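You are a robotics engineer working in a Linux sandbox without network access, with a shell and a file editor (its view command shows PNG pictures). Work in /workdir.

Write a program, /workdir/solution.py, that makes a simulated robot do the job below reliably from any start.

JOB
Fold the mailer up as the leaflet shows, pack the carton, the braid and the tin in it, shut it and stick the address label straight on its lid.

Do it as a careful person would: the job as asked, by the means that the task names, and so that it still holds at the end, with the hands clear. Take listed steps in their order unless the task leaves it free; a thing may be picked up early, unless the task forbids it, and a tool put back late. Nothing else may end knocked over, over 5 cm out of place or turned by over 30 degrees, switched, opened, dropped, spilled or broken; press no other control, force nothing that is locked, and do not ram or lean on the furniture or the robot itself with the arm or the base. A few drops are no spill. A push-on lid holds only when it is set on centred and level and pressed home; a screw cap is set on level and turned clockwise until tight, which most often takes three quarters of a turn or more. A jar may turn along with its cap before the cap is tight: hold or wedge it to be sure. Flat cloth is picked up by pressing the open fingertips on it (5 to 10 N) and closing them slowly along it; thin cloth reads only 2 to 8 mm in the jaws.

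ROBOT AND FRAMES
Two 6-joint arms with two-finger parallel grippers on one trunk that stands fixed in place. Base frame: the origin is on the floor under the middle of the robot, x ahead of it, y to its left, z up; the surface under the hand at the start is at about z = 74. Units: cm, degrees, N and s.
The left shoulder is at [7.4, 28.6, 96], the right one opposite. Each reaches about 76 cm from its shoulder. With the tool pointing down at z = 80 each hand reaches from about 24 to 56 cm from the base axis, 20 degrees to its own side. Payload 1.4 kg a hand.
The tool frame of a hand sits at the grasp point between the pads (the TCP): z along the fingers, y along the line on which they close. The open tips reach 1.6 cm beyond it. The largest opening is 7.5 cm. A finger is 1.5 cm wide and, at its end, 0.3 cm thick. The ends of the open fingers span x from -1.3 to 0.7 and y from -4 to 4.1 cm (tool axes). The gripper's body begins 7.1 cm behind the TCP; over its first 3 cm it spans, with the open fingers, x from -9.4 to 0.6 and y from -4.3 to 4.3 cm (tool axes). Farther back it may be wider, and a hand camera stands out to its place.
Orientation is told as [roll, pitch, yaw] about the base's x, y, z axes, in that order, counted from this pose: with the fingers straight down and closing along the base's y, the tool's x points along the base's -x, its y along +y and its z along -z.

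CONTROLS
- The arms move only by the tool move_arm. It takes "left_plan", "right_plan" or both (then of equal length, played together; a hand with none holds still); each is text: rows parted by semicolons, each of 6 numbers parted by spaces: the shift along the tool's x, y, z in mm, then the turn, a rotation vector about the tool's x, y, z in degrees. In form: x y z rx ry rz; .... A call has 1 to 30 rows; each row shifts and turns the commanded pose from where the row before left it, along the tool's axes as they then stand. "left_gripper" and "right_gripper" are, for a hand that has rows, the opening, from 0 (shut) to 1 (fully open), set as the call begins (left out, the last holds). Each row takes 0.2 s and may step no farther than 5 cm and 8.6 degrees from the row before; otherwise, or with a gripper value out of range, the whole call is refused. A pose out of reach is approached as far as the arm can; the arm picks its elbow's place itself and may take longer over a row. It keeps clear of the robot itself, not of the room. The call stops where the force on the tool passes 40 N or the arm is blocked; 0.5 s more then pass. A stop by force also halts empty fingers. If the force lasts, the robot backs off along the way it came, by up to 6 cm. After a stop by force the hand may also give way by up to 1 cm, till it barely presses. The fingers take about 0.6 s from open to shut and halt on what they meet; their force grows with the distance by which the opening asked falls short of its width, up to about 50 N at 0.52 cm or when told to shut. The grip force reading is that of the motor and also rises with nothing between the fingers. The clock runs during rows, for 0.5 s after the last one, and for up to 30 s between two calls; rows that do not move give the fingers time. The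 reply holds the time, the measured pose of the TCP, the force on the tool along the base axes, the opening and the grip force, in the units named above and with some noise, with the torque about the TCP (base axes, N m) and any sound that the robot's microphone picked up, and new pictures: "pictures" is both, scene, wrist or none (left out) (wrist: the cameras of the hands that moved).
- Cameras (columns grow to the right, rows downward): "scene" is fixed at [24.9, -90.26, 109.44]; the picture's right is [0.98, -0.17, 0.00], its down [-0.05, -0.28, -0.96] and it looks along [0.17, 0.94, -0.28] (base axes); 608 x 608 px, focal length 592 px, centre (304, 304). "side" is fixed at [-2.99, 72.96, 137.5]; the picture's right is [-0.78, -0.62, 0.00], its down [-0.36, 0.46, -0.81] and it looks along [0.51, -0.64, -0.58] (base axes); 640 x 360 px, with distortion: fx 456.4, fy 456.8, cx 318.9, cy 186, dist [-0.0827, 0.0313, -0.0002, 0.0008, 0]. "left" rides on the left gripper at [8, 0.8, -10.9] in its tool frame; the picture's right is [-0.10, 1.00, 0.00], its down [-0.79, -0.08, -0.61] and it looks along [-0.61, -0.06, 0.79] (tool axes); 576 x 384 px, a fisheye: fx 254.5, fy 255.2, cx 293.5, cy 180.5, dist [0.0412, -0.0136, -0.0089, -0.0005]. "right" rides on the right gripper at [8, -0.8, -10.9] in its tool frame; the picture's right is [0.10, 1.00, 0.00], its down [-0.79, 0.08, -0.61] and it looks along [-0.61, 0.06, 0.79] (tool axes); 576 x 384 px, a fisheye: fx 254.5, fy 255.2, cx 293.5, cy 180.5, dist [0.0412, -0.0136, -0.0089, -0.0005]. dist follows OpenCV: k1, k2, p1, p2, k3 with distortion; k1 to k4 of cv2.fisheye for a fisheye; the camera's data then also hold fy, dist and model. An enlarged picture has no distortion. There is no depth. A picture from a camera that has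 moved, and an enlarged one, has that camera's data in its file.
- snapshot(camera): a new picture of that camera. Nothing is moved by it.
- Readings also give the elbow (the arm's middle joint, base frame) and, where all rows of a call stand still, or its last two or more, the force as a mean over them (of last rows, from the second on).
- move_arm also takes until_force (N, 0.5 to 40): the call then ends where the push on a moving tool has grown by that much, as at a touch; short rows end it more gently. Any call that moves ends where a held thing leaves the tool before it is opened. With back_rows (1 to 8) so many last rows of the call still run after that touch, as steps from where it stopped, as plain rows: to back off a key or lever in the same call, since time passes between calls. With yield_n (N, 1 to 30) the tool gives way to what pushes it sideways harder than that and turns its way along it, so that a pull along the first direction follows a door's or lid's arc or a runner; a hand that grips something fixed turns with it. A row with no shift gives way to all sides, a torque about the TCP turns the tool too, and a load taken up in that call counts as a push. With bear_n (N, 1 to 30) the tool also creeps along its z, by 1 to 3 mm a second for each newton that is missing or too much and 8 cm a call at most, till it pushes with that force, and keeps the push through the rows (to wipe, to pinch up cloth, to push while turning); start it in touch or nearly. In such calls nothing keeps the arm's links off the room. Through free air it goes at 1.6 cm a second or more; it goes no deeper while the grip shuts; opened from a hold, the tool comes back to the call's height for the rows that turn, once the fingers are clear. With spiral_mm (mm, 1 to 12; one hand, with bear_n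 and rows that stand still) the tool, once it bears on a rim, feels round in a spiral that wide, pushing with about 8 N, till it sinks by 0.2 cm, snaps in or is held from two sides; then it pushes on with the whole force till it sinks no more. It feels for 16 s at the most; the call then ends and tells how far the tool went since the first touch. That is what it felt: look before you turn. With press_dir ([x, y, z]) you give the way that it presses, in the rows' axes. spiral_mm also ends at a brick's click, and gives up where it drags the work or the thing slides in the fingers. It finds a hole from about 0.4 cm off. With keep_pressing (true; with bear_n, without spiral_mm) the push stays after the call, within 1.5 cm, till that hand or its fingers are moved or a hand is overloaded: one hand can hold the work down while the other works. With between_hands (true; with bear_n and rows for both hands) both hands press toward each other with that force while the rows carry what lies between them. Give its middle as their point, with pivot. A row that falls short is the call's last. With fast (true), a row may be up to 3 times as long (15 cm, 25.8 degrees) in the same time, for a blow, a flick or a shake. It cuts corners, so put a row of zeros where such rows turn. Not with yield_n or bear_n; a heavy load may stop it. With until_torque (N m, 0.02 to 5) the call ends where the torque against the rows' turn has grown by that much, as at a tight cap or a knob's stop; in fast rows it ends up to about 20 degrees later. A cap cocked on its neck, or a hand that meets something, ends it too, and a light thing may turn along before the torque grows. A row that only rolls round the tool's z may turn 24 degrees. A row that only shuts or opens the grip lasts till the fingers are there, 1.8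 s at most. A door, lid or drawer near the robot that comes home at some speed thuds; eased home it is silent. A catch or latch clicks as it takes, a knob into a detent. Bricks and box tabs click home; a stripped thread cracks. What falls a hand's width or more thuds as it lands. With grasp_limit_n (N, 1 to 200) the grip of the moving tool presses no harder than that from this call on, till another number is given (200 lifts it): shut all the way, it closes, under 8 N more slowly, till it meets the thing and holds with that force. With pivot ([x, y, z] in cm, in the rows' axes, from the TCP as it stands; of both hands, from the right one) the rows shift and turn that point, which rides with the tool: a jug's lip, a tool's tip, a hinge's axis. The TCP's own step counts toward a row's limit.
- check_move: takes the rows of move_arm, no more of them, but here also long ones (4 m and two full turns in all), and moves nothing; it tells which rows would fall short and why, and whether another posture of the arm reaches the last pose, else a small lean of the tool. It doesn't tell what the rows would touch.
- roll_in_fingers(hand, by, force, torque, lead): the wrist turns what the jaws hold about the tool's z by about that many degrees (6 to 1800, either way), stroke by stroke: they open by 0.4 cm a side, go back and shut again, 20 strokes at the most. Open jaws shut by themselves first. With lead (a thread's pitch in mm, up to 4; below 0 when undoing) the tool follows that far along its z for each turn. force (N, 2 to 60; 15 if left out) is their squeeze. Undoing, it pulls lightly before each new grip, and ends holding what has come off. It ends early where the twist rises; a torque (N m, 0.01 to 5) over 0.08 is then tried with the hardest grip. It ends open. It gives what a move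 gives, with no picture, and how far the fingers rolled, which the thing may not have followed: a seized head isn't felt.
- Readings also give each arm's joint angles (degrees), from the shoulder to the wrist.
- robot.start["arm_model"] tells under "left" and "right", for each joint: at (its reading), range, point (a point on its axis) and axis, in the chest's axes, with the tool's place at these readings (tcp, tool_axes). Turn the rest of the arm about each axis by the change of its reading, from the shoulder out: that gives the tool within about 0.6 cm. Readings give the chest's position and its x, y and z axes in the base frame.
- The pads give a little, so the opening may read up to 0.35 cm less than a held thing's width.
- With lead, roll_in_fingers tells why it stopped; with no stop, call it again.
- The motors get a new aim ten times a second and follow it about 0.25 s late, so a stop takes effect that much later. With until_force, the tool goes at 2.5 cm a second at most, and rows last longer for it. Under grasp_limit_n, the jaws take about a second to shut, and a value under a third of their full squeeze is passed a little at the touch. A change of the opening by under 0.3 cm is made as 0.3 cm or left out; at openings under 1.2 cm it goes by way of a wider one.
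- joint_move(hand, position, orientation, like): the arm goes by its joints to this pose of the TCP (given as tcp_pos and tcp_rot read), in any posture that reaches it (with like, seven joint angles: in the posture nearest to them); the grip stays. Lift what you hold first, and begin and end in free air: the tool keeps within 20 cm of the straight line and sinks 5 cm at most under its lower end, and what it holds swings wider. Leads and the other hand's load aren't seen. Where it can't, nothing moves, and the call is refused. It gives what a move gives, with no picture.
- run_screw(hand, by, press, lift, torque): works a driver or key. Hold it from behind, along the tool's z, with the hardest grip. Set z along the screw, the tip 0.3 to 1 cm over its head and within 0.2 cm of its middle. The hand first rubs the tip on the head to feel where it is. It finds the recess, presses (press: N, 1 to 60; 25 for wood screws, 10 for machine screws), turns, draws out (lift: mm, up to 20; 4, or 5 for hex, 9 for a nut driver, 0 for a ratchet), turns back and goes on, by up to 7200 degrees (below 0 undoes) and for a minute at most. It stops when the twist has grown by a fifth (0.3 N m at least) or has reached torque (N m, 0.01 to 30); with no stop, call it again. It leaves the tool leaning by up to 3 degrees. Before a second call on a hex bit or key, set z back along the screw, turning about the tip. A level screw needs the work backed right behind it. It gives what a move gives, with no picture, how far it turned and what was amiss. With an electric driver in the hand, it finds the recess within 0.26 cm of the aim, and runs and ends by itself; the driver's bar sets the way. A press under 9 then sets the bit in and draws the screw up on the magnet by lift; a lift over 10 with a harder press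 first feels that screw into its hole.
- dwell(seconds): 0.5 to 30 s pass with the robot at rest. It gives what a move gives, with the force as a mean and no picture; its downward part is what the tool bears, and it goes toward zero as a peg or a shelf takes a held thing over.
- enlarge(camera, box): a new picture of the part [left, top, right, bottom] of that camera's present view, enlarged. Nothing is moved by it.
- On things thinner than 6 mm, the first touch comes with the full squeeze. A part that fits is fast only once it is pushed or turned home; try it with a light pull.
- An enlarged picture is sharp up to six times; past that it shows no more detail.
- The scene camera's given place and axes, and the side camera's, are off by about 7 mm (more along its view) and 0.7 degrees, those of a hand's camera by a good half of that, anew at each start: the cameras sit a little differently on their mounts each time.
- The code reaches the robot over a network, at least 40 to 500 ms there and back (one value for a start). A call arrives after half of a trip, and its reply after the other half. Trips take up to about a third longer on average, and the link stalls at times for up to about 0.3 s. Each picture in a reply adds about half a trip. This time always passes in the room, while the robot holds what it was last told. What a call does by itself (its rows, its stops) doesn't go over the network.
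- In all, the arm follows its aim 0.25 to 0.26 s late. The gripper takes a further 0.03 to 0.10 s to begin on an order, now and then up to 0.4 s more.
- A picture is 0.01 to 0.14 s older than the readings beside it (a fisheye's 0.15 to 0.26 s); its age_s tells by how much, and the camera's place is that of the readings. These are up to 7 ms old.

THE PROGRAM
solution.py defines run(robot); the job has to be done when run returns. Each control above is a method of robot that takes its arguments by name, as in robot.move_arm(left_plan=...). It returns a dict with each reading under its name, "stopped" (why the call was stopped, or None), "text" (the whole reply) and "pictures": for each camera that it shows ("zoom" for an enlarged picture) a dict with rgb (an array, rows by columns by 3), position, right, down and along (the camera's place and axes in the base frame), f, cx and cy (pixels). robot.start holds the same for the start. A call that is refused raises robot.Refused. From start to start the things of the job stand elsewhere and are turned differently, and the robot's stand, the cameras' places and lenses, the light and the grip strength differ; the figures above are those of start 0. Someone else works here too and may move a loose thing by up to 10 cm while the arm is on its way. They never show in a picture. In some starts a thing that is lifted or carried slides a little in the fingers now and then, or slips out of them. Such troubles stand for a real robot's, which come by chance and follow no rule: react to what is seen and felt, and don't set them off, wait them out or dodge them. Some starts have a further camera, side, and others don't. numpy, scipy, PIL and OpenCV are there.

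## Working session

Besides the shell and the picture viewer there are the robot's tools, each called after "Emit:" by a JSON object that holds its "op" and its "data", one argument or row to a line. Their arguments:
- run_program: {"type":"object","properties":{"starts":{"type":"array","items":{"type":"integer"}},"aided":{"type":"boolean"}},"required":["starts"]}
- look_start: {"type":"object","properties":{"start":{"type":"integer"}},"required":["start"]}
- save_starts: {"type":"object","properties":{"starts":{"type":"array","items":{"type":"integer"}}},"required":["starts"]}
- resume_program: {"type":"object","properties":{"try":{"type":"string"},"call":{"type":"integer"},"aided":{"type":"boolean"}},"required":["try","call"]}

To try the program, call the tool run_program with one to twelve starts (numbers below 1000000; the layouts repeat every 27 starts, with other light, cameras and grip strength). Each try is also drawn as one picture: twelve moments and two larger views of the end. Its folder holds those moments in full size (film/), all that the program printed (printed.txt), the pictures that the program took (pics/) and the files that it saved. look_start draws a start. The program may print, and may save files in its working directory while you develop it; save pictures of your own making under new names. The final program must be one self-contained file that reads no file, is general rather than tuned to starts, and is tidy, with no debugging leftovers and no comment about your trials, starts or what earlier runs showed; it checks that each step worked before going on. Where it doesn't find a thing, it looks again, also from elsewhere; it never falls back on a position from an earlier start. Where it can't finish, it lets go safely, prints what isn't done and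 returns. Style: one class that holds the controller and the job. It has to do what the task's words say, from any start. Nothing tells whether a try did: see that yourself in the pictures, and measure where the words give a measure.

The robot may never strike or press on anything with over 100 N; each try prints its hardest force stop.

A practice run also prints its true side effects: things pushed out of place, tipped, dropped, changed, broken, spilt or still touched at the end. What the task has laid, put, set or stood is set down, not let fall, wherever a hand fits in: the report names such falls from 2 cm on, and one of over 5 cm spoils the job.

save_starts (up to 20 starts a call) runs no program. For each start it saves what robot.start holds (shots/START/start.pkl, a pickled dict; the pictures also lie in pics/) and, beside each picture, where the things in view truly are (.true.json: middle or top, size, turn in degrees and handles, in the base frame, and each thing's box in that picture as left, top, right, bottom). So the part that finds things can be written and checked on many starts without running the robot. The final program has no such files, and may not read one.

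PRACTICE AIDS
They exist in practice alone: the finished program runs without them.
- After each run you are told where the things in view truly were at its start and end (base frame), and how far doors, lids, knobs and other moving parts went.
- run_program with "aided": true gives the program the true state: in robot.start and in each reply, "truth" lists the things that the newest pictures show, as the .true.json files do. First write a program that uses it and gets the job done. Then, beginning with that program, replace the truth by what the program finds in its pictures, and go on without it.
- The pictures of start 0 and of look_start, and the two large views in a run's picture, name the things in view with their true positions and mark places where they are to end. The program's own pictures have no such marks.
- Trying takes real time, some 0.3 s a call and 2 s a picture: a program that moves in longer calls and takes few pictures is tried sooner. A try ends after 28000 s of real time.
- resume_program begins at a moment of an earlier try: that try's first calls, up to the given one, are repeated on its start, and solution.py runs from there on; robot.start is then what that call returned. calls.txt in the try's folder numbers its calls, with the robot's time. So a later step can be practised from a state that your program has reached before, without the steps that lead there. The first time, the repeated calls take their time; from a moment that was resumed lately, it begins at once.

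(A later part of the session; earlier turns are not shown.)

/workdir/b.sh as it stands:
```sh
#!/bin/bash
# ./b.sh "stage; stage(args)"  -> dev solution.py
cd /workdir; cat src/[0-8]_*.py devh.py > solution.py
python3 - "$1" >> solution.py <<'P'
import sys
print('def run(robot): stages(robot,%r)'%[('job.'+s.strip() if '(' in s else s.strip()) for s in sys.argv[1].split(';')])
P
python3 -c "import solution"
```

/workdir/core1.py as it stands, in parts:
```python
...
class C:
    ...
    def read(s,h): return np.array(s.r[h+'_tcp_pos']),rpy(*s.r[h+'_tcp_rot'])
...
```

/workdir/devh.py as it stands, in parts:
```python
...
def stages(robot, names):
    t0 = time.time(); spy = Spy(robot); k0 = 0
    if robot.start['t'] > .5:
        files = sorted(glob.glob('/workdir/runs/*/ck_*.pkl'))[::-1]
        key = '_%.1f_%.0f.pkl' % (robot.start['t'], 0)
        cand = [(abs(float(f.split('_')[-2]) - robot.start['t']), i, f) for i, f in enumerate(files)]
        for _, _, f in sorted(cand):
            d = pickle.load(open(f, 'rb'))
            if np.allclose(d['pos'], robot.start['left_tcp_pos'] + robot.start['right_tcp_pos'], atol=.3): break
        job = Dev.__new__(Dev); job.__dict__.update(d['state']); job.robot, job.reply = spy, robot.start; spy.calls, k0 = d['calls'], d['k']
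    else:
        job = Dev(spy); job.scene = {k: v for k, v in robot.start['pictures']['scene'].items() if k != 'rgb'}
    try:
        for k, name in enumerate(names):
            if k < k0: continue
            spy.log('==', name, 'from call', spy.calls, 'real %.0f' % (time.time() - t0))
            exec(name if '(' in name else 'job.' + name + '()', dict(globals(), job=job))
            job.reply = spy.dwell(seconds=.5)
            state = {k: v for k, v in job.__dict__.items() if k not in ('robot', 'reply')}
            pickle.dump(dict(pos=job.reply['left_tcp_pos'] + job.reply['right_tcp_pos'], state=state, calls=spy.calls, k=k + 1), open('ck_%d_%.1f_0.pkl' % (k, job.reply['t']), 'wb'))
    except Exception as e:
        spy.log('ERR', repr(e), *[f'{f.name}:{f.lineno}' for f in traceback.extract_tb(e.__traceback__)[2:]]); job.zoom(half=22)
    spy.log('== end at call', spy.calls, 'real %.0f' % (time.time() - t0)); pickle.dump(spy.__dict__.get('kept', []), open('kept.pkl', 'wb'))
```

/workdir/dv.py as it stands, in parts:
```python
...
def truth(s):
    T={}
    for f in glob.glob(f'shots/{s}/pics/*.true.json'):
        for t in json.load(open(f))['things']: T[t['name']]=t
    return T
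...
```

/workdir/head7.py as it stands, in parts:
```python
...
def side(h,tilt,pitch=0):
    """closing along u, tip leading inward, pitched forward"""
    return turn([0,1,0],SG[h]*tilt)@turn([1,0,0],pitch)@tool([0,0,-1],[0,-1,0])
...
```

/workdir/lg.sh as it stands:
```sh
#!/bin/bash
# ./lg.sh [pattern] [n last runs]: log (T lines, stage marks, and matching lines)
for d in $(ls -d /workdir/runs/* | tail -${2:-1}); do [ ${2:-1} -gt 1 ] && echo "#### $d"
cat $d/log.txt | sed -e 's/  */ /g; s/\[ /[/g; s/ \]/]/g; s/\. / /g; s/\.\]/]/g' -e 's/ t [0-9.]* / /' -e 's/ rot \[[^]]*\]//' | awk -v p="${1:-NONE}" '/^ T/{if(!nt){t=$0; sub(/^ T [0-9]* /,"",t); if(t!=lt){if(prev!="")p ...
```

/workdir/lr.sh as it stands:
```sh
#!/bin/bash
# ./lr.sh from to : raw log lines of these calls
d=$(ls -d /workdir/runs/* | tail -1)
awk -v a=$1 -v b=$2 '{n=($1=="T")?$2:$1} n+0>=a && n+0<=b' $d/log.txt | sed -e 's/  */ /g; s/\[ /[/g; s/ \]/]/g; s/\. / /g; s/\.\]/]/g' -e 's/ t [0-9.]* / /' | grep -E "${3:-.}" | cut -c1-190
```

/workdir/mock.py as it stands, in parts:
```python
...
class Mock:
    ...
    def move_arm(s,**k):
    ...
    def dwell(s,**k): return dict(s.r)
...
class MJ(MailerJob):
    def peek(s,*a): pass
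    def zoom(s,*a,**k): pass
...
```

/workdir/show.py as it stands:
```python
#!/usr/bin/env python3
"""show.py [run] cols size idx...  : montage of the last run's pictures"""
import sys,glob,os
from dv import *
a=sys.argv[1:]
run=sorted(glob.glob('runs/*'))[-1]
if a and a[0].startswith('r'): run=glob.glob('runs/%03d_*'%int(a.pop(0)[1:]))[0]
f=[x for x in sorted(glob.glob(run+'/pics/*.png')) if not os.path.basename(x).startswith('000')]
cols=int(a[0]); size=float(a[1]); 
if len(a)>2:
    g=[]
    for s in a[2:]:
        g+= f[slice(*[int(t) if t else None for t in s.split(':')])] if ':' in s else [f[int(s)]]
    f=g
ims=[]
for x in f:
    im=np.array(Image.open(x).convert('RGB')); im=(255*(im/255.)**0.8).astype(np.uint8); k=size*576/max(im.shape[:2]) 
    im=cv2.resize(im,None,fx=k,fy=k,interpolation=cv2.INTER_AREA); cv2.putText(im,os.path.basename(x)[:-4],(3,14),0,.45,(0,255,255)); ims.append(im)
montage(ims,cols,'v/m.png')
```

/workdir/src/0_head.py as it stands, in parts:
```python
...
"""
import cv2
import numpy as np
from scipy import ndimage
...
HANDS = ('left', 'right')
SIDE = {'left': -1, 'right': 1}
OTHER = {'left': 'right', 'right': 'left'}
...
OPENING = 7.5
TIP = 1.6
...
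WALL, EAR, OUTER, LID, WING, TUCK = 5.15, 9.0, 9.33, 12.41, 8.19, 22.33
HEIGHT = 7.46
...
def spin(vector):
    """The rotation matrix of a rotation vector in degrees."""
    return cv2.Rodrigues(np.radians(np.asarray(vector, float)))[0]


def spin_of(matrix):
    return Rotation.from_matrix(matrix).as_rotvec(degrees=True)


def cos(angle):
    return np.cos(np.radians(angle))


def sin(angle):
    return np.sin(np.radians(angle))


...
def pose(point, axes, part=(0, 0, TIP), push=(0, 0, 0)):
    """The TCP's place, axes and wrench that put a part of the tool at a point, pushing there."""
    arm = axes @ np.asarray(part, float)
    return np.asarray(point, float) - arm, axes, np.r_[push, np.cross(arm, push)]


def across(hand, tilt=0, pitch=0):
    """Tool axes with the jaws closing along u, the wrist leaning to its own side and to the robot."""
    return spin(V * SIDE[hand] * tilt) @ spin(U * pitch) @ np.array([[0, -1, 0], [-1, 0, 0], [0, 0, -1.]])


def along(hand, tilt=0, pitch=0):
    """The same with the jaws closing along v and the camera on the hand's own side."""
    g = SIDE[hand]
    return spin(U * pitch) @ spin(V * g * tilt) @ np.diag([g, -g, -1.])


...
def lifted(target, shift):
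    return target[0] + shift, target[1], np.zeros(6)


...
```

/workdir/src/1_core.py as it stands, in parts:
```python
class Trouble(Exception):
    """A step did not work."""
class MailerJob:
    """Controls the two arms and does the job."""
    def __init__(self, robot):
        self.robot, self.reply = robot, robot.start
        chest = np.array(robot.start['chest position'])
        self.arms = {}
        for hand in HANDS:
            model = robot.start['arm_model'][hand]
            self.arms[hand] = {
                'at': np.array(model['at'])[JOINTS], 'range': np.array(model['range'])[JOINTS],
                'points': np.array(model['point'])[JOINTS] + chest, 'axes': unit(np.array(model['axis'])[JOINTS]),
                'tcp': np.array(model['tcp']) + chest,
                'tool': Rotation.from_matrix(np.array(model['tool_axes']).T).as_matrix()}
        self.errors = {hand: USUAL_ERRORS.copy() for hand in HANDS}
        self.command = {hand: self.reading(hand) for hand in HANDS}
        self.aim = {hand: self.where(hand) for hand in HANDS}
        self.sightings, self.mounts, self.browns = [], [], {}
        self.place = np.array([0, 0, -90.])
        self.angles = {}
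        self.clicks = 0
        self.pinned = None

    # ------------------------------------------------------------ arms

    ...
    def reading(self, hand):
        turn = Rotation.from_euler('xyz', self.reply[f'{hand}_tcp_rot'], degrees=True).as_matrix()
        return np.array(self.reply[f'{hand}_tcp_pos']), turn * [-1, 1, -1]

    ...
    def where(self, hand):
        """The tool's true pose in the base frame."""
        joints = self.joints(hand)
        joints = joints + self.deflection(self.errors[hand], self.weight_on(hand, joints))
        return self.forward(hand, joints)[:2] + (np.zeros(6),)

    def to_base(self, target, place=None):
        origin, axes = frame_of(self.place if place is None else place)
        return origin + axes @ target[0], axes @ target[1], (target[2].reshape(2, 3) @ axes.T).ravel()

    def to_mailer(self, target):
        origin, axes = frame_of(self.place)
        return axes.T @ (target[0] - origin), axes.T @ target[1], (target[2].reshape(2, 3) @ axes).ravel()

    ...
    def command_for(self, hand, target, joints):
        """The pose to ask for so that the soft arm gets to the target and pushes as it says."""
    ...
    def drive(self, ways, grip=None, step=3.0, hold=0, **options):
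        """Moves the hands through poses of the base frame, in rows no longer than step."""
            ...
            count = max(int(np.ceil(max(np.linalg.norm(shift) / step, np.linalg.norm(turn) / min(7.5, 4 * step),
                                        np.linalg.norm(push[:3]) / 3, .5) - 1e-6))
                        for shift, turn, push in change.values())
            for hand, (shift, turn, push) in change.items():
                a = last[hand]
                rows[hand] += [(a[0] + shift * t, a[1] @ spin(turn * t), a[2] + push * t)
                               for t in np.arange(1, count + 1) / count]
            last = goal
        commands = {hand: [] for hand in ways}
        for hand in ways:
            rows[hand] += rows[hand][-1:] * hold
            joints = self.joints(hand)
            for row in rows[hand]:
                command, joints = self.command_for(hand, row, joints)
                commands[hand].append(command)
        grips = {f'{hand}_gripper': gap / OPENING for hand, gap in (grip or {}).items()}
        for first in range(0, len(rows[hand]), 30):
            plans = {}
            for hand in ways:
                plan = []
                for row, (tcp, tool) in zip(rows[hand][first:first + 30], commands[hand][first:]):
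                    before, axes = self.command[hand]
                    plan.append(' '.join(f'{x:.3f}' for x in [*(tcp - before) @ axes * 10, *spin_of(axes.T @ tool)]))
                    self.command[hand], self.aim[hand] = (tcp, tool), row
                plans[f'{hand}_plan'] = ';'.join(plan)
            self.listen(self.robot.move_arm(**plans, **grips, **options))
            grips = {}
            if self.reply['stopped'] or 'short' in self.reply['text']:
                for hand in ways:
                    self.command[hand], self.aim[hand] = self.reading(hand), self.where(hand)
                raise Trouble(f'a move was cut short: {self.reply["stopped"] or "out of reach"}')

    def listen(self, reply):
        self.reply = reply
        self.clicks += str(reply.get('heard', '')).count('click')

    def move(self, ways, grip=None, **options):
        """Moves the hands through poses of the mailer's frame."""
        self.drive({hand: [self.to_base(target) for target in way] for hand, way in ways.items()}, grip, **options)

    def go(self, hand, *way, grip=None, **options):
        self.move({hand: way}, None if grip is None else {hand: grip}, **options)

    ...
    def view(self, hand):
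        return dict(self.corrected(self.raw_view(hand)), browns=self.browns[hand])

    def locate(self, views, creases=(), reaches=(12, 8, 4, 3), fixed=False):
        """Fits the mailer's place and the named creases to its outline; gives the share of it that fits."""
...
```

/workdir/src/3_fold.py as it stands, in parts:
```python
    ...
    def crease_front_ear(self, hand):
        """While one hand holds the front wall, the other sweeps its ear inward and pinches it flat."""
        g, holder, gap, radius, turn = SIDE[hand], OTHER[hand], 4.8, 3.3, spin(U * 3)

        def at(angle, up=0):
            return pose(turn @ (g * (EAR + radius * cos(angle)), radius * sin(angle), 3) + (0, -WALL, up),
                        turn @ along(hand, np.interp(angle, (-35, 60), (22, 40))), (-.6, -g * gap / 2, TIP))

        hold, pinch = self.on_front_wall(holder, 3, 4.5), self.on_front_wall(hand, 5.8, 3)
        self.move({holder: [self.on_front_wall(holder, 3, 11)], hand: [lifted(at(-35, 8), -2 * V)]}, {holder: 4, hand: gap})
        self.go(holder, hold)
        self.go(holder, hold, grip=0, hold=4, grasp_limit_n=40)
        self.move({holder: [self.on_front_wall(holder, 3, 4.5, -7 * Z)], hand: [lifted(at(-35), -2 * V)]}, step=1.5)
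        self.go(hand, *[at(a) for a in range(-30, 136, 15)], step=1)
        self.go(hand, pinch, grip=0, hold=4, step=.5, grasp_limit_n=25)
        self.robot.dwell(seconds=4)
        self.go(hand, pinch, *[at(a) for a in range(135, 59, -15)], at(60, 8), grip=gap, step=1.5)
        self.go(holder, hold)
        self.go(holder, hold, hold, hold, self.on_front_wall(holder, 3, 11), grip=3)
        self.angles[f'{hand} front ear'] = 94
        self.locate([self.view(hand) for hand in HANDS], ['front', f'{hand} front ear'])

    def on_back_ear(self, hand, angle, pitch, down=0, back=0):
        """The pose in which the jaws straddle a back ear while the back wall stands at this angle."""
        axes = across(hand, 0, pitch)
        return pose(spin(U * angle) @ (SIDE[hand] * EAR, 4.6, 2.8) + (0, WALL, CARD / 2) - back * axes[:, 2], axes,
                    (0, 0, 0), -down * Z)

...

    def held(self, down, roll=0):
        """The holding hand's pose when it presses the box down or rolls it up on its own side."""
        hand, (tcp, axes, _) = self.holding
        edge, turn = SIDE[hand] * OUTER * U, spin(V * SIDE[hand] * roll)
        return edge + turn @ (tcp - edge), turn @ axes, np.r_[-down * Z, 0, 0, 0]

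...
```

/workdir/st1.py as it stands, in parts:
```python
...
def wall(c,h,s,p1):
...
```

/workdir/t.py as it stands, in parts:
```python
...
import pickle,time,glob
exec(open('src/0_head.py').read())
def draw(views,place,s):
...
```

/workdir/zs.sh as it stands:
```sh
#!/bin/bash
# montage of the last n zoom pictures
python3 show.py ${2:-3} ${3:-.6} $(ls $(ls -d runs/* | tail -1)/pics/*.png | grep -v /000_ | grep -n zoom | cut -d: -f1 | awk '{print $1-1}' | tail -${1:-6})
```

View /workdir/v/m.png

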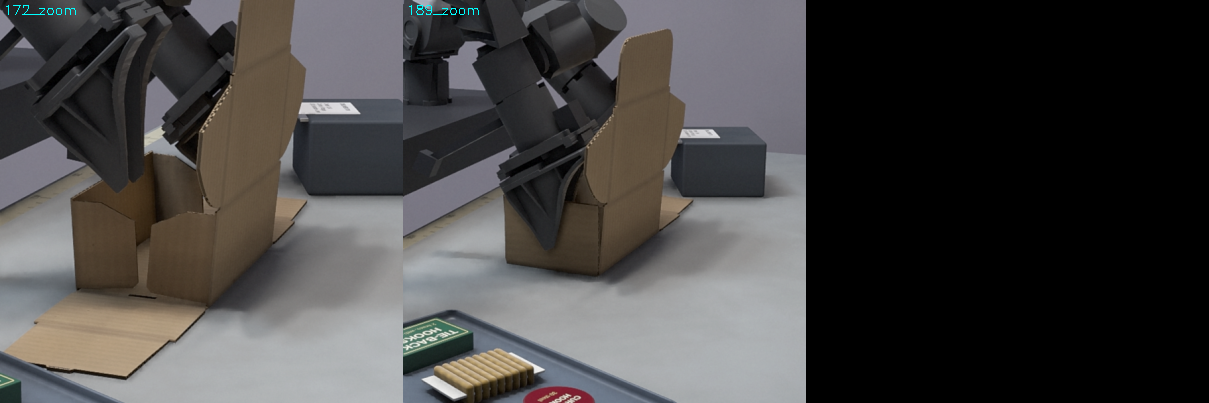

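```bash
cd /workdir && export OMP_NUM_THREADS=1 OPENBLAS_NUM_THREADS=1
grep -o "stopped in row.*" runs/052_start2/calls.txt | tail -2; python3 - <<'E'
s=open('src/1_core.py').read()
a=s.index("        commands = {hand: [] for hand in ways}"); b=s.index("    def listen(")
s=s[:a]+'''        for hand in ways:
            rows[hand] += rows[hand][-1:] * hold
        grips = {f'{hand}_gripper': gap / OPENING for hand, gap in (grip or {}).items()}
        while any(rows.values()):
            self.listen(self.robot.move_arm(**{f'{hand}_plan': self.plan(hand, rows[hand][:30]) for hand in ways},
                                            **grips, **options))
            stop, done = self.reply['stopped'] or 'out of reach' * ('short' in self.reply['text']), 30
            if stop:
                for hand in ways:
                    self.command[hand], self.aim[hand] = self.reading(hand), self.where(hand)
                if 'left the tool' not in stop:
                    raise Trouble(f'a move was cut short: {stop}')
                if self.carrying:
                    raise Trouble(f'the {self.carrying} slipped out of the fingers')
                done = min(int(re.search(r'\\d+', stop)[0]), max(map(len, rows.values())) - 1)
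            rows = {hand: way[done:] for hand, way in rows.items()}

    def plan(self, hand, rows):
        """The text that takes one hand through these poses."""
        joints, steps = self.joints(hand), []
        for row in rows:
            (tcp, tool), joints = self.command_for(hand, row, joints)
            before, axes = self.command[hand]
            shift, turn = (tcp - before) @ axes, spin_of(axes.T @ tool)
            share = 1 / max(1, np.linalg.norm(shift) / 4.9, np.linalg.norm(turn) / 8.5)
            steps.append(' '.join(f'{x * share:.3f}' for x in [*shift * 10, *turn]))
            self.command[hand], self.aim[hand] = (before + axes @ shift * share, axes @ spin(turn * share)), row
        return ';'.join(steps)

'''+s[b:]
s=s.replace("        self.pinned = None\n\n    # ----","        self.pinned = self.holding = self.carrying = None\n\n    # ----",1)
open('src/1_core.py','w').write(s)
s=open('src/0_head.py').read()
s=s.replace('import cv2\n','import re\n\nimport cv2\n',1)
open('src/0_head.py','w').write(s)
s=open('devh.py').read()
s=s.replace("job.__dict__.update(d['state']);","job.__dict__.update(MailerJob(spy).__dict__ if 'arm_model' in robot.start else {'carrying': None}); job.__dict__.update(d['state']);")
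open('devh.py','w').write(s)

s=open('src/3_fold.py').read()
s=s.replace("self.robot.dwell(seconds=4)","self.robot.dwell(seconds=1.5)")
a=s.index("    def held(")
s=s[:a]+'''    def held(self, down, roll=0, inward=0):
        """The holding hand's pose when it presses the box down or rolls it up on its own side."""
        hand, (tcp, axes, _) = self.holding
        edge, turn = SIDE[hand] * OUTER * U, spin(V * SIDE[hand] * roll)
        return edge + turn @ (tcp - edge), turn @ axes, np.r_[-SIDE[hand] * inward, 0, -down, 0, 0, 0]

    def hold(self, down, roll=0):
        self.go(self.holding[0], self.held(down, roll), step=1)

    def let_go(self, hand, gap=3, back=9, *onward):
        """Opens the jaws where they are and draws them back along the fingers."""
        tcp, axes, _ = self.to_mailer(self.aim[hand])
        here = tcp, axes, np.zeros(6)
        self.go(hand, here)
        self.go(hand, here, here, here, lifted(here, -back * axes[:, 2]), *onward, grip=gap, step=2.5)

    def on_side(self, hand, u, z, tilt=0, gap=0):
        """The pose with the inner fingertip at a point, leaning back far enough to clear the lid."""
        return pose((SIDE[hand] * u, -1, z), across(hand, tilt, 29), (0, SIDE[hand] * gap / 2, TIP))

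    def roll_side(self, hand):
        """Lifts a side strip, rolls it over the ears and presses it down until its tab clicks."""
        g, holder, gap = SIDE[hand], OTHER[hand], 5.4

        def at(*place):
            return self.on_side(hand, *place)

        def round_(z, angle, radius, *rest):
            return at(OUTER + radius * cos(angle), z + radius * sin(angle), *rest)

        self.move({hand: [at(20, 13, 25), at(26, 8, 40)], holder: [self.held(3), self.held(2, 8)]}, {hand: 0})
        self.go(hand, at(26, 2.6, 45), at(22.4, 2.6, 45), step=1.5)
        self.move({hand: [round_(0, 14, 13, 45)], holder: [self.held(3), self.held(12)]}, step=1)
        self.go(hand, *[round_(0, a, 13, 45) for a in (22, 33, 45)], step=1.5)
        self.peek(hand)
        self.go(hand, round_(0, 50, 12.8, 40, gap), grip=gap, step=1)
        self.go(hand, round_(0, 65, 12.5, 38, gap), round_(0, 80, 11.5, 35, gap), round_(0, 87, 10.5, 35, gap), step=1.5)
        self.move({hand: [round_(HEIGHT, *place, gap) for place in ((100, 3.1, 35), (120, 3.3, 32), (140, 3.7, 27),
                                                                    (160, 4.2, 20), (180, 4.7, 13))],
                   holder: [self.held(12, 0, push) for push in (3, 5, 4, 2, 0)]}, step=1)
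        self.peek(hand)
        self.go(hand, at(4.5, 5.5, 5, gap), at(4.5, 3, 0, gap), step=1)
        self.peek(hand)
        self.go(hand, at(6.8, 2.2, 0, 2.6), grip=2.6, hold=2, step=.7)
        self.go(hand, at(9, 2.2), grip=0, hold=8, grasp_limit_n=30)
        self.peek(hand)
        self.zoom((g * 6, 0, 5), 12)
        u = self.to_mailer(self.where(hand))[0][0] - g * .15
        self.let_go(hand)
        self.peek(hand)
        top = [pose((u, -1, HEIGHT + .15 + up), along(hand, 12, 8), push=-down * Z)
               for up, down in ((4, 0), (.8, 0), (0, 0), (0, 14))]
        self.go(hand, *top[:2], grip=0)
        self.go(hand, *top[2:], step=.4, hold=2)
        self.go(hand, top[2], top[0], pose((g * 13, -4, 15), across(hand, 0, 15)))
        self.let_go(holder, 3, 9, pose((-g * 13, -4, 15), across(holder, 0, 15)))
        self.angles.update({'back': 88, 'front': 88, **{f'{hand} {name}': 90 for name in ('outer', 'top', 'inner')}})
        self.locate([self.view(hand) for hand in HANDS], ['lid'], (20, 12, 8, 4, 3))

    def take_by_side(self, hand):
        """Pinches a finished side wall."""
        grip = self.on_side(hand, 9, 3)
        self.go(hand, lifted(grip, -8 * grip[1][:, 2]), grip=4)
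        self.go(hand, grip, step=1.5)
        self.go(hand, grip, grip=0, hold=4, grasp_limit_n=40)
        self.holding = hand, grip

    def shift_box(self, goal):
        """Slides the box over the table with the hand that holds it."""
        self.drive({self.holding[0]: [self.to_base(self.held(0), place) for place in np.linspace(self.place, goal, 5)]}, step=1.5)
        self.place = np.array(goal, float)
'''
open('src/3_fold.py','w').write(s)
E
echo "look_around; square_up; crease_back_ear('right'); crease_back_ear('left'); stand_front_wall; crease_front_ear('left'); crease_front_ear('right'); raise_back_wall; roll_side('right'); take_by_side('right'); shift_box((38,-1,-90)); roll_side('left')" > stages.txt
./b.sh "$(cat stages.txt)" && python3 mock.py "-square_up; -stand_front_wall; -raise_back_wall; roll_side('right'); take_by_side('right'); shift_box((38,-1,-90)); roll_side('left')" "[2,21,22]"
```

```text
2 [ 37.  10. -90.] [roll_side('right')] tray:0.8(rf2@1) [roll_side('left')] feeder:0.8(lplate@1) hands:0.9(motor-motor@7) t=184
21 [ 36.2   7.5 -90. ] [roll_side('right')] tray:0.5(rf2@1) hands:1.2(motor-motor@7) beam:0.7(lcam@16) [roll_side('left')] feeder:0.0(lplate@1) hands:0.9(motor-motor@7) t=182
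22 [ 37.   -6.5 -90. ] [roll_side('right')] hands:1.3(motor-plate@12) beam:1.3(lcam@16) [roll_side('left')] feeder:0.1(lf1@2) hands:0.9(motor-motor@7) t=183
```

Emit:
{"op": "resume_program", "data": {
  "try": "052_start2",
  "call": 137,
  "aided": true
}}

```text
start 2: the program ran to its end; ended at 417 s after 59 calls; force stops 0; side effects: none; picture: runs/053_start2/film.png
truly, at the start (base frame, cm): mailer middle [39.3, 2.9, 74.1], turned -25.0 degrees; carton middle [33.9, -24.0, 75.2], turned -113.0 degrees; mailer inside top [39.5, 3.2, 74.3], turned -25.0 degrees; braid middle [41.3, -27.5, 75.2], turned -120.0 degrees; tin middle [48.8, -31.1, 75.2], turned -108.0 degrees; address label middle [38.7, 43.0, 81.5], turned -68.0 degrees; mailer left outer wall middle [27.6, 8.4, 74.1], turned to -0.0 degrees (shut 90.0, open 0.0); mailer left wall top middle [24.0, 10.2, 74.1], turned to 0.0 degrees (shut 90.0, open 0.0); mailer left inner wall middle [20.4, 11.8, 74.1], turned to 0.0 degrees (shut 90.0, open 0.0); mailer left front ear middle [25.4, -0.1, 74.1], turned to -0.0 degrees (shut 90.0, open 0.0); mailer left back ear middle [32.8, 15.5, 74.1], turned to 0.0 degrees (shut 90.0, open 0.0); mailer front wall middle [35.5, -5.0, 74.1], turned to 0.0 degrees (shut 90.0, open 0.0); mailer back wall middle [43.1, 10.8, 74.1], turned to -0.0 degrees (shut 90.0, open 0.0); mailer left lid wing middle [36.9, 23.2, 74.1], turned to 0.0 degrees (shut 90.0, open 0.0); mailer lid middle [46.8, 18.6, 74.1], turned to -0.0 degrees (shut 90.0, open 0.0); order tray middle [41.3, -27.5, 74.6], turned -116.0 degrees
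truly, at the end (base frame, cm): mailer middle [48.9, 10.8, 75.6], turned -5.0 degrees; carton middle [33.9, -24.0, 75.2], turned -113.0 degrees; mailer inside top [48.9, 11.2, 75.6], turned -5.0 degrees; braid middle [41.3, -27.5, 75.2], turned -120.0 degrees; tin middle [48.8, -31.1, 75.2], turned -108.0 degrees; address label middle [38.7, 43.1, 81.5], turned -68.0 degrees; mailer left front ear middle [40.2, 9.0, 80.4], turned to 102.9 degrees (shut 90.0, open 0.0); mailer left outer wall middle [36.0, 11.9, 75.6], turned to -0.0 degrees (shut 90.0, open 0.0); mailer left wall top middle [32.0, 12.3, 75.6], turned to -0.3 degrees (shut 90.0, open 0.0); mailer left inner wall middle [28.1, 12.6, 75.6], turned to -0.2 degrees (shut 90.0, open 0.0); mailer left back ear middle [40.6, 19.2, 77.3], turned to 89.4 degrees (shut 90.0, open 0.0); mailer front wall middle [48.5, 6.1, 80.7], turned to 76.9 degrees (shut 90.0, open 0.0); order tray middle [41.3, -27.5, 74.6], turned -116.0 degrees; mailer left lid wing middle [39.6, 28.4, 77.4], turned to 0.1 degrees (shut 90.0, open 0.0); mailer back wall middle [49.7, 19.2, 75.2], turned to 32.1 degrees (shut 90.0, open 0.0); mailer right front ear middle [57.6, 7.5, 80.4], turned to 90.7 degrees (shut 90.0, open 0.0)
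truly, parts that move: mailer left outer wall turns from 90 (shut) to 0 (open) degrees: -0 at the start, -0.2 to 7.4 on the way, -0 at the end; mailer left wall top turns from 90 (shut) to 0 (open) degrees: 0 at the start, -0.3 to 0 on the way, -0.3 at the end; mailer left inner wall turns from 90 (shut) to 0 (open) degrees: 0 at the start, -0.2 to 0 on the way, -0.2 at the end; mailer left front ear turns from 90 (shut) to 0 (open) degrees: -0 at the start, -20.1 to 172 on the way, 102.9 at the end; mailer left back ear turns from 90 (shut) to 0 (open) degrees: 0 at the start, 0 to 93.8 on the way, 89.4 at the end; mailer front wall turns from 90 (shut) to 0 (open) degrees: 0 at the start, 0 to 92.7 on the way, 76.9 at the end; mailer back wall turns from 90 (shut) to 0 (open) degrees: -0 at the start, -0 to 86.3 on the way, 32.1 at the end; mailer left lid wing turns from 90 (shut) to 0 (open) degrees: 0 at the start, 0 to 0.1 on the way, 0.1 at the end
```

```bash
cd /workdir && ./lg.sh | cut -c1-170 | tail -50; ./zs.sh 3 3 .7
```

```text
== job.roll_side('right') from call 137 real 0
141 r aim [18.52 -1 9.19] err [0.15 -0.23 -0.21] F [0 -0 -4] g 0.0 
 T 142 bw=86 fw=86 lbe=90 lfe=100 riw=9 row=34 rwt=10 [[36.7, 10.5, 74.2], -89.0, 0]
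145 l aim [-9 3.56 3.67] err [-0.32 -0.02 -0.32] F [1 3 8] g 0.2 
 T 146 lbe=90 lfe=100 rbe=98 rfe=100 riw=10 row=91 rwt=83 [[36.7, 10.5, 74.1], -89.0, 0]
147 r aim [7.2 -1 3] err [-0.72 0.22 0.25] F [4 -2 3] g 5.37 
 T 148 fw=87 lbe=90 lfe=100 rbe=95 rfe=95 riw=40 row=90 rwt=98 [[36.7, 10.5, 74.1], -89.0, 0]
151 r aim [9 -1 2.2] err [-1 0.47 0.47] F [-1 -1 1] g 1.97 
 T 152 fw=86 lbe=89 lfe=100 rbe=89 rfe=89 riw=83 row=89 rwt=85 [[36.7, 10.5, 74.2], -89.0, 0]
 T 153 fw=86 lbe=89 lfe=100 rbe=89 rfe=89 riw=84 row=89 rwt=84 [[36.7, 10.5, 74.2], -89.0, 0]
155 r aim [9 -5.36 10.07] err [0.24 -0.31 -0.06] F [1 0 -2] g 2.99 
 T 156 bw=86 lbe=90 lfe=100 rfe=89 riw=47 row=51 rwt=57 [[36.6, 10.3, 74.2], -89.0, 0]
161 l aim [-13 -4 15] err [0.08 1.14 1.17] F [-2 -3 -2] g 2.99 
 T 162 fw=86 lbe=90 lfe=100 low=1 rfe=91 riw=47 row=49 rwt=56 [[40.2, 9.7, 77.3], -88.0, 38]
== loc 0.07 [38.47 11.37 -92.09] {'lid': 33}
== job.take_by_side('right') from call 164 real 106
== job.shift_box((38,-1,-90)) from call 168 real 113
== job.roll_side('left') from call 170 real 116
174 l aim [-18.52 -1 9.19] err [0.21 2.21 2.07] F [-1 4 -2] g 0.0 
 T 175 fw=86 lbe=90 lfe=100 rfe=91 row=49 rwt=56 [[40.9, 8.0, 77.4], -80.0, 39]
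178 r aim [9 -1 3] err [1.13 -2.26 -1.4] F [-1 -0 -0] g 0.0 
 T 179 bw=41 fw=88 lbe=90 lfe=103 rfe=91 row=49 [[42.5, -0.1, 77.5], -62.0, 40]
180 l aim [-7.2 -1 3] err [1.25 3.17 2.95] F [-1 -4 2] g 5.39 
 T 181 bw=24 fw=93 lbe=90 lfe=105 low=1 rfe=91 riw=47 [[45.4, 0.5, 76.1], -55.0, 22]
183 l aim [-9 -1 2.2] err [0.65 3.21 2.43] F [-1 -1 0] g 0.32 
 T 184 bw=32 fw=77 lbe=89 lfe=172 rfe=91 [[48.6, 10.9, 75.5], -6.0, 16]
187 l aim [-9 -5.36 10.07] err [0.28 2.21 1.82] F [1 1 -2] g 3.02 
 T 188 bw=32 fw=77 lbe=89 lfe=103 rfe=91 [[48.9, 10.8, 75.6], -5.0, 16]
== loc 0.03 [36.25 -1.7 -94.53] {'lid': 32}
== end at call 196 real 176
```

View /workdir/v/m.png

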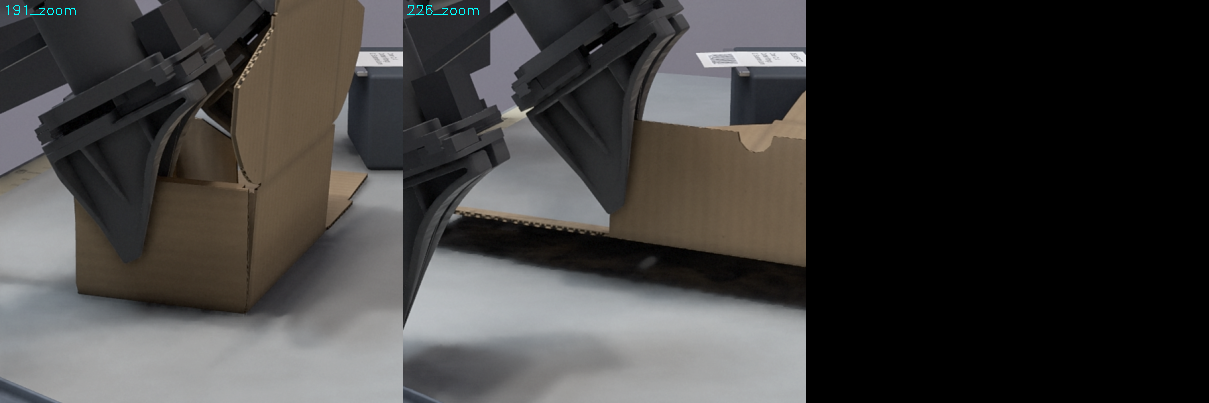

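```bash
cd /workdir && export OMP_NUM_THREADS=1 OPENBLAS_NUM_THREADS=1
python3 - <<'E'
s=open('src/1_core.py').read()
old=s[s.index("            self.listen(self.robot.move_arm("):s.index("    def plan(")]
s=s.replace(old,'''            self.listen(self.robot.move_arm(**{f'{hand}_plan': self.plan(hand, way[:30]) for hand, way in rows.items()},
                                            **grips, **options))
            stop, done = self.reply['stopped'] or 'out of reach' * ('short' in self.reply['text']), 30
            if stop:
                count = max(map(len, rows.values()))
                rows = {hand: rows.get(hand, [self.aim[hand]] * count) for hand in HANDS}
                for hand in HANDS if self.reply['stopped'] else ways:
                    self.command[hand], self.aim[hand] = self.reading(hand), self.where(hand)
                if 'left the tool' not in stop:
                    raise Trouble(f'a move was cut short: {stop}')
                if self.carrying:
                    raise Trouble(f'the {self.carrying} slipped out of the fingers')
                done = min(int(re.search(r'\\d+', stop)[0]), count - 3)
            rows = {hand: way[max(0, done):] for hand, way in rows.items()}

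''')
open('src/1_core.py','w').write(s)
s=open('src/3_fold.py').read()
old=s[s.index("        self.go(hand, at(4.5, 5.5, 5, gap), at(4.5, 3, 0, gap), step=1)"):s.index("        u = self.to_mailer(self.where(hand))")]
s=s.replace(old,'''        self.go(hand, at(4.5, 5.5, 5, gap), at(4.3, 3, 0, gap), at(4.3, 1.6, 0, gap), step=1)
        self.peek(hand)

    def gap(self, hand):
        return self.reply[f'{hand}_finger_gap']

    def lock_side(self, hand):
        g, holder = SIDE[hand], OTHER[hand]
        self.go(hand, self.on_side(hand, 6.7, 1.4, 0, 2.8), grip=2.8, hold=1, step=.7)
        self.peek(hand)
        self.go(hand, self.on_side(hand, 8.8, 1.4), grip=0, hold=5, grasp_limit_n=30)
        for _ in range(3):
            self.peek(hand)
            if self.gap(hand) < 1.15:
                break
            self.go(hand, self.on_side(hand, 8.6, 1.6, 7), self.on_side(hand, 8.8, 1.5), step=.5, hold=2)
        else:
            raise Trouble(f'the {hand} side wall would not close')
        self.zoom((g * 6, 0, 5), 12)
''')
s=s.replace("        self.go(hand, top[2], top[0], pose((g * 13","        assert self.clicks\n        self.go(hand, top[2], top[0], pose((g * 13")
open('src/3_fold.py','w').write(s)
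E
echo "look_around; square_up; crease_back_ear('right'); crease_back_ear('left'); stand_front_wall; crease_front_ear('left'); crease_front_ear('right'); raise_back_wall; roll_side('right'); lock_side('right')" > stages.txt
./b.sh "$(cat stages.txt)"
```

```text
(no output)
```

Emit:
{"op": "resume_program", "data": {
  "try": "052_start2",
  "call": 137,
  "aided": true
}}

```text
start 2: the program ran to its end; ended at 345 s after 24 calls; force stops 0; side effects: parcel left back ear is still touched; parcel right roll is still touched; picture: runs/054_start2/film.png
truly, at the start (base frame, cm): mailer middle [39.3, 2.9, 74.1], turned -25.0 degrees; carton middle [33.9, -24.0, 75.2], turned -113.0 degrees; mailer inside top [39.5, 3.2, 74.3], turned -25.0 degrees; braid middle [41.3, -27.5, 75.2], turned -120.0 degrees; tin middle [48.8, -31.1, 75.2], turned -108.0 degrees; address label middle [38.7, 43.0, 81.5], turned -68.0 degrees; mailer left outer wall middle [27.6, 8.4, 74.1], turned to -0.0 degrees (shut 90.0, open 0.0); mailer left wall top middle [24.0, 10.2, 74.1], turned to 0.0 degrees (shut 90.0, open 0.0); mailer left inner wall middle [20.4, 11.8, 74.1], turned to 0.0 degrees (shut 90.0, open 0.0); mailer left front ear middle [25.4, -0.1, 74.1], turned to -0.0 degrees (shut 90.0, open 0.0); mailer left back ear middle [32.8, 15.5, 74.1], turned to 0.0 degrees (shut 90.0, open 0.0); mailer front wall middle [35.5, -5.0, 74.1], turned to 0.0 degrees (shut 90.0, open 0.0); mailer back wall middle [43.1, 10.8, 74.1], turned to -0.0 degrees (shut 90.0, open 0.0); mailer left lid wing middle [36.9, 23.2, 74.1], turned to 0.0 degrees (shut 90.0, open 0.0); mailer lid middle [46.8, 18.6, 74.1], turned to -0.0 degrees (shut 90.0, open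 0.0); order tray middle [41.3, -27.5, 74.6], turned -116.0 degrees
truly, at the end (base frame, cm): mailer middle [36.4, 10.4, 74.1], turned -88.0 degrees; carton middle [33.9, -24.0, 75.2], turned -113.0 degrees; mailer inside top [36.8, 10.4, 74.3], turned -88.0 degrees; braid middle [41.3, -27.5, 75.2], turned -120.0 degrees; tin middle [48.8, -31.1, 75.2], turned -108.0 degrees; address label middle [38.7, 43.0, 81.5], turned -68.0 degrees; mailer left back ear middle [39.3, 19.5, 77.8], turned to 89.6 degrees (shut 90.0, open 0.0); mailer right wall top middle [36.6, 1.4, 81.6], turned to 70.5 degrees (shut 90.0, open 0.0); mailer left front ear middle [32.9, 18.9, 77.9], turned to 100.2 degrees (shut 90.0, open 0.0); mailer right front ear middle [33.4, 1.3, 77.9], turned to 89.5 degrees (shut 90.0, open 0.0); mailer right inner wall middle [36.6, 1.8, 78.1], turned to 108.0 degrees (shut 90.0, open 0.0); mailer right outer wall middle [36.6, 1.1, 77.8], turned to 89.8 degrees (shut 90.0, open 0.0); mailer left outer wall middle [36.0, 23.4, 74.2], turned to 0.4 degrees (shut 90.0, open 0.0); mailer right back ear middle [39.8, 1.5, 77.8], turned to 89.5 degrees (shut 90.0, open 0.0); mailer right lid wing middle [42.8, -0.3, 86.3], turned to 0.1 degrees (shut 90.0, open 0.0); mailer left lid wing middle [42.2, 21.5, 86.3], turned to 0.1 degrees (shut 90.0, open 0.0)
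truly, parts that move: mailer left outer wall turns from 90 (shut) to 0 (open) degrees: -0 at the start, -0 to 7.4 on the way, 0.4 at the end; mailer left wall top turns from 90 (shut) to 0 (open) degrees: 0 at the start, 0 to 0 on the way, 0 at the end; mailer left inner wall turns from 90 (shut) to 0 (open) degrees: 0 at the start, 0 to 0 on the way, -0 at the end; mailer left front ear turns from 90 (shut) to 0 (open) degrees: -0 at the start, -0 to 100.3 on the way, 100.2 at the end; mailer left back ear turns from 90 (shut) to 0 (open) degrees: 0 at the start, 0 to 90.3 on the way, 89.6 at the end; mailer front wall turns from 90 (shut) to 0 (open) degrees: 0 at the start, 0 to 86.6 on the way, 84.1 at the end; mailer back wall turns from 90 (shut) to 0 (open) degrees: -0 at the start, -0 to 85.9 on the way, 85.5 at the end; mailer left lid wing turns from 90 (shut) to 0 (open) degrees: 0 at the start, 0 to 0.1 on the way, 0.1 at the end
```

```bash
cd /workdir && ./lr.sh 146 190 | cut -c1-150; ./lg.sh | grep -E "==|ERR"
```

```text
 T 146 lbe=90 lfe=100 rbe=98 rfe=100 riw=10 row=91 rwt=83 [[36.7, 10.5, 74.1], -89.0, 0]
147 r aim [7 -1 1.6] err [-0.52 0.11 0.28] rot [0.3 1.3 -0.2] F [0 1 4] g 5.37 
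 T 148 fw=87 lbe=90 lfe=100 rbe=94 rfe=94 riw=48 row=90 rwt=98 [[36.7, 10.5, 74.1], -89.0, 0]
151 r aim [8.1 -1 1.4] err [-0.48 0.22 0.25] rot [0.4 1.4 -0] F [-4 1 1] g 2.81 
 T 152 fw=86 lbe=89 lfe=100 rbe=89 rfe=89 riw=66 row=89 rwt=97 [[36.4, 10.4, 74.1], -88.0, 0]
153 r aim [8.8 -1 1.4] err [-0.35 0.2 0.21] rot [0.5 0.8 0.7] F [-2 -2 1] g 0.87 
 T 154 fw=85 lbe=89 lfe=100 rbe=90 rfe=90 riw=111 row=90 rwt=70 [[36.4, 10.4, 74.1], -88.0, 0]
 T 155 fw=85 lbe=89 lfe=100 rbe=90 rfe=90 riw=111 row=90 rwt=70 [[36.4, 10.4, 74.1], -88.0, 0]
156 r aim [8.8 -1 1.4] err [-0.33 0.21 0.21] rot [0.5 0.7 0.8] F [-1 -1 3] g 0.87 
157 r aim [8.8 -5.36 9.27] err [0.02 -0.12 -0.25] rot [-0.2 -0 0.3] F [0 -0 -1] g 2.96 
 T 158 bw=86 fw=84 lbe=90 lfe=100 rfe=90 riw=109 row=90 rwt=70 [[36.4, 10.4, 74.1], -88.0, 0]
159 r aim [8.3 -1 8.41] err [0.09 -0.12 0.29] rot [0.3 -0.3 -0.4] F [1 1 2] g 0.0 
160 r aim [8.3 -1 7.61] err [0.57 -0.41 -0.48] rot [-0.7 -1.1 -0] F [1 -2 26] g 0.0 
 T 161 lbe=90 lfe=100 rbe=90 rfe=90 riw=108 row=90 rwt=70 [[36.4, 10.4, 74.1], -88.0, 0]
== job.roll_side('right') from call 137 real 0
== job.lock_side('right') from call 149 real 48
ERR AssertionError() lock_side:984
== end at call 161 real 95
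```

```bash
cd /workdir && grep -h " T " runs/041_start7/log.txt | tail -5 | cut -c1-140; grep -B1 -A9 "== toppress" runs/04[23]*/log.txt | sed -e 's/  */ /g; s/^runs[^ ]*txt-//' | cut -c1-150 | head -24; python3 show.py 3 .8 -4 -3 -1; python3 - <<'E'
import pickle
from dv import *
T=truth(2)
for k,t in T.items():
    if 'right' in k and 'mailer' in k: print(k,{a:b for a,b in t.items() if a in('size','now','shut','range')})
E
```

```text
   T fw=89.5 lbe=90.1 lfe=86.9 rbe=90.0 rfe=91.9 riw=58.8 row=90.0 rwt=98.8 [[38.4, 3.2, 74.1], -88.0, 0]
   T fw=89.5 lbe=90.1 lfe=86.9 rbe=90.0 rfe=89.5 riw=108.3 row=90.0 rwt=69.2 [[38.4, 3.2, 74.2], -88.0, 0]
   T fw=89.5 lbe=90.1 lfe=86.9 rbe=90.0 rfe=89.5 riw=109.3 row=89.9 rwt=69.3 [[38.4, 3.2, 74.1], -88.0, 0]
   T fw=89.3 lbe=90.1 lfe=86.9 rbe=89.5 rfe=89.5 riw=99.6 row=89.7 rwt=79.7 [[38.4, 3.1, 74.1], -88.0, 0]
   T fw=89.3 lbe=90.1 lfe=86.9 rbe=89.5 rfe=89.5 riw=99.6 row=89.7 rwt=79.8 [[38.4, 3.1, 74.1], -88.0, 0]
runs/042_start7/log.txt:== toppress from call 171
172 r t 305.8 aim [9.48 0. 9.75] err [ 0.17 -0.05 0.23] rot [ 0.4 -0. -0.4] F [ 0. -1. 2.] g 0.0 
173 r t 308.2 aim [9.48 0. 8.95] err [ 0.26 -0.14 -0.29] rot [-0.4 0.4 -0.2] F [ 3. -1. 20.] g 0.0 hear
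 T fw=89.4 lbe=90.1 lfe=86.9 rbe=89.9 rfe=90.1 riw=99.1 row=90.4 rwt=80.2 [[38.4, 3.1, 74.1], -88.0, 0]
== keys ['stopped', 'text', 't', "right joints allow a turn about the tool's z of", 'chest position', 'chest axes', 'heard', 'truth', 'pictures']
175 r t 310.5 aim [12.68 0. 15.45] err [ 0.07 0.09 -0.14] rot [-0. -0. 0.] F [-0. 1. -2.] g 0.0 
 T fw=89.5 lbe=90.1 lfe=86.9 rbe=89.9 rfe=89.5 riw=99.1 row=89.7 rwt=80.2 [[38.4, 3.1, 74.2], -88.0, 0]
177 l t 311.9 aim [-5.48 -5.15 5.16] err [0.3 0.06 0.26] rot [ 0.3 -0.9 -0.5] F [-3. -3. 3.] g 0.23 
178 l t 313.9 aim [-5.48 -5.15 5.16] err [0.36 0.08 0.33] rot [ 0.4 -1.1 -0.4] F [-0. 0. -0.] g 3.72 
179 l t 315.3 aim [-9.48 -5.15 13.76] err [-0.12 -0.19 -0.13] rot [0.3 0.3 0.2] F [ 2. -0. -2.] g 3.72 
--
runs/043_start7/log.txt:== toppress from call 171
172 r t 305.8 aim [9.48 0. 9.75] err [ 0.26 -0.06 0.19] rot [ 0.4 -0.2 -0.2] F [-0. -0. 2.] g 0.0 
173 r t 308.2 aim [9.48 0. 8.95] err [ 0.26 -0.13 -0.28] rot [ 0. 0.5 -0.1] F [ 1. 2. 20.] g 0.0 heard: click
 T fw=89.4 lbe=90.1 lfe=86.9 rbe=89.9 rfe=90.1 riw=99.1 row=90.4 rwt=80.2 [[38.4, 3.1, 74.1], -88.0, 0]
== keys ['stopped', 'text', 't', "right joints allow a turn about the tool's z of", 'chest position', 'chest axes', 'heard', 'truth', 'pictures']
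175 r t 310.5 aim [12.68 0. 15.45] err [ 0.11 0.06 -0.11] rot [ 0.2 -0.1 -0.2] F [-0. 2. -2.] g 0.0 
 T bw=13.1 fw=89.5 lbe=90.1 lfe=86.9 rbe=89.9 riw=99.1 row=89.7 rwt=80.2 [[38.4, 3.1, 74.1], -88.0, 0]
177 l t 311.9 aim [-5.48 -5.15 5.16] err [0.28 0.04 0.29] rot [ 0.2 -0.8 -0.3] F [-3. -4. 2.] g 0.23 
178 l t 313.9 aim [-5.48 -5.15 5.16] err [0.31 0.07 0.34] rot [ 0.3 -1. -0.3] F [ 1. -0. 0.] g 3.72 
179 l t 315.4 aim [-9.48 -5.15 13.76] err [-0.13 -0.14 -0.12] rot [ 0.3 0.3 -0.1] F [ 0. 1. -2.] g 3.72 
```

View /workdir/v/m.png

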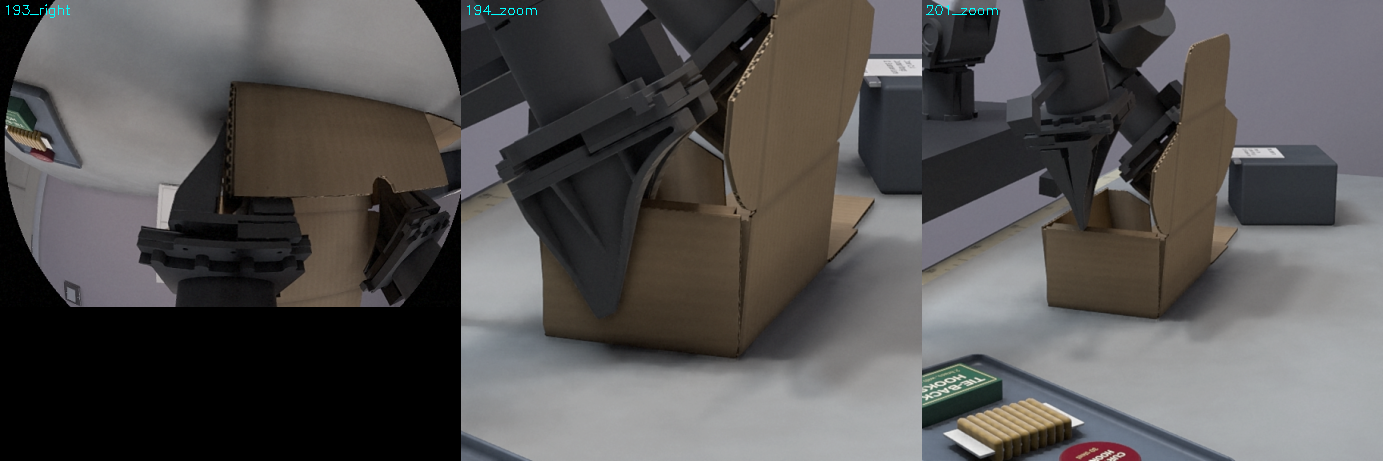

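```bash
cd /workdir && export OMP_NUM_THREADS=1 OPENBLAS_NUM_THREADS=1
python3 - <<'E'
s=open('src/3_fold.py').read()
s=s.replace("return pose((SIDE[hand] * u, -1, z), across(hand, tilt, 29)","return pose((SIDE[hand] * u, 0, z), across(hand, tilt, 29)")
old=s[s.index("        self.zoom((g * 6, 0, 5), 12)\n"):s.index("        self.go(hand, top[2], top[0], pose((g * 13")]
s=s.replace(old,'''        u = self.to_mailer(self.where(hand))[0][0]
        self.let_go(hand)
        self.peek(hand)
        if hand == 'right':
            self.go(holder, self.on_back_ear(holder, 95, 47, 12), step=1)
            self.peek(hand)
            nudge = [pose((6, -WALL - v, z), along(hand, 20, 0)) for v, z in ((2.5, 11), (2.5, 5.5), (0, 5.5))]
            self.go(hand, *nudge[:2], grip=0)
            self.go(hand, nudge[2], step=.7, hold=1)
            self.peek(hand)
            self.go(hand, nudge[1], nudge[0])
            self.peek(hand)
        top = [pose((u, -1, HEIGHT + .15 + up), along(hand, 12, 8), push=-down * Z)
               for up, down in ((4, 0), (.8, 0), (0, 0), (0, 12))]
        self.go(hand, *top[:2], grip=0)
        self.go(hand, *top[2:], step=.4, hold=2)
        self.peek(hand)
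        assert self.clicks == 1 + (hand == 'left')
''')
open('src/3_fold.py','w').write(s)
E
./b.sh "$(cat stages.txt)"
```

```text
(no output)
```

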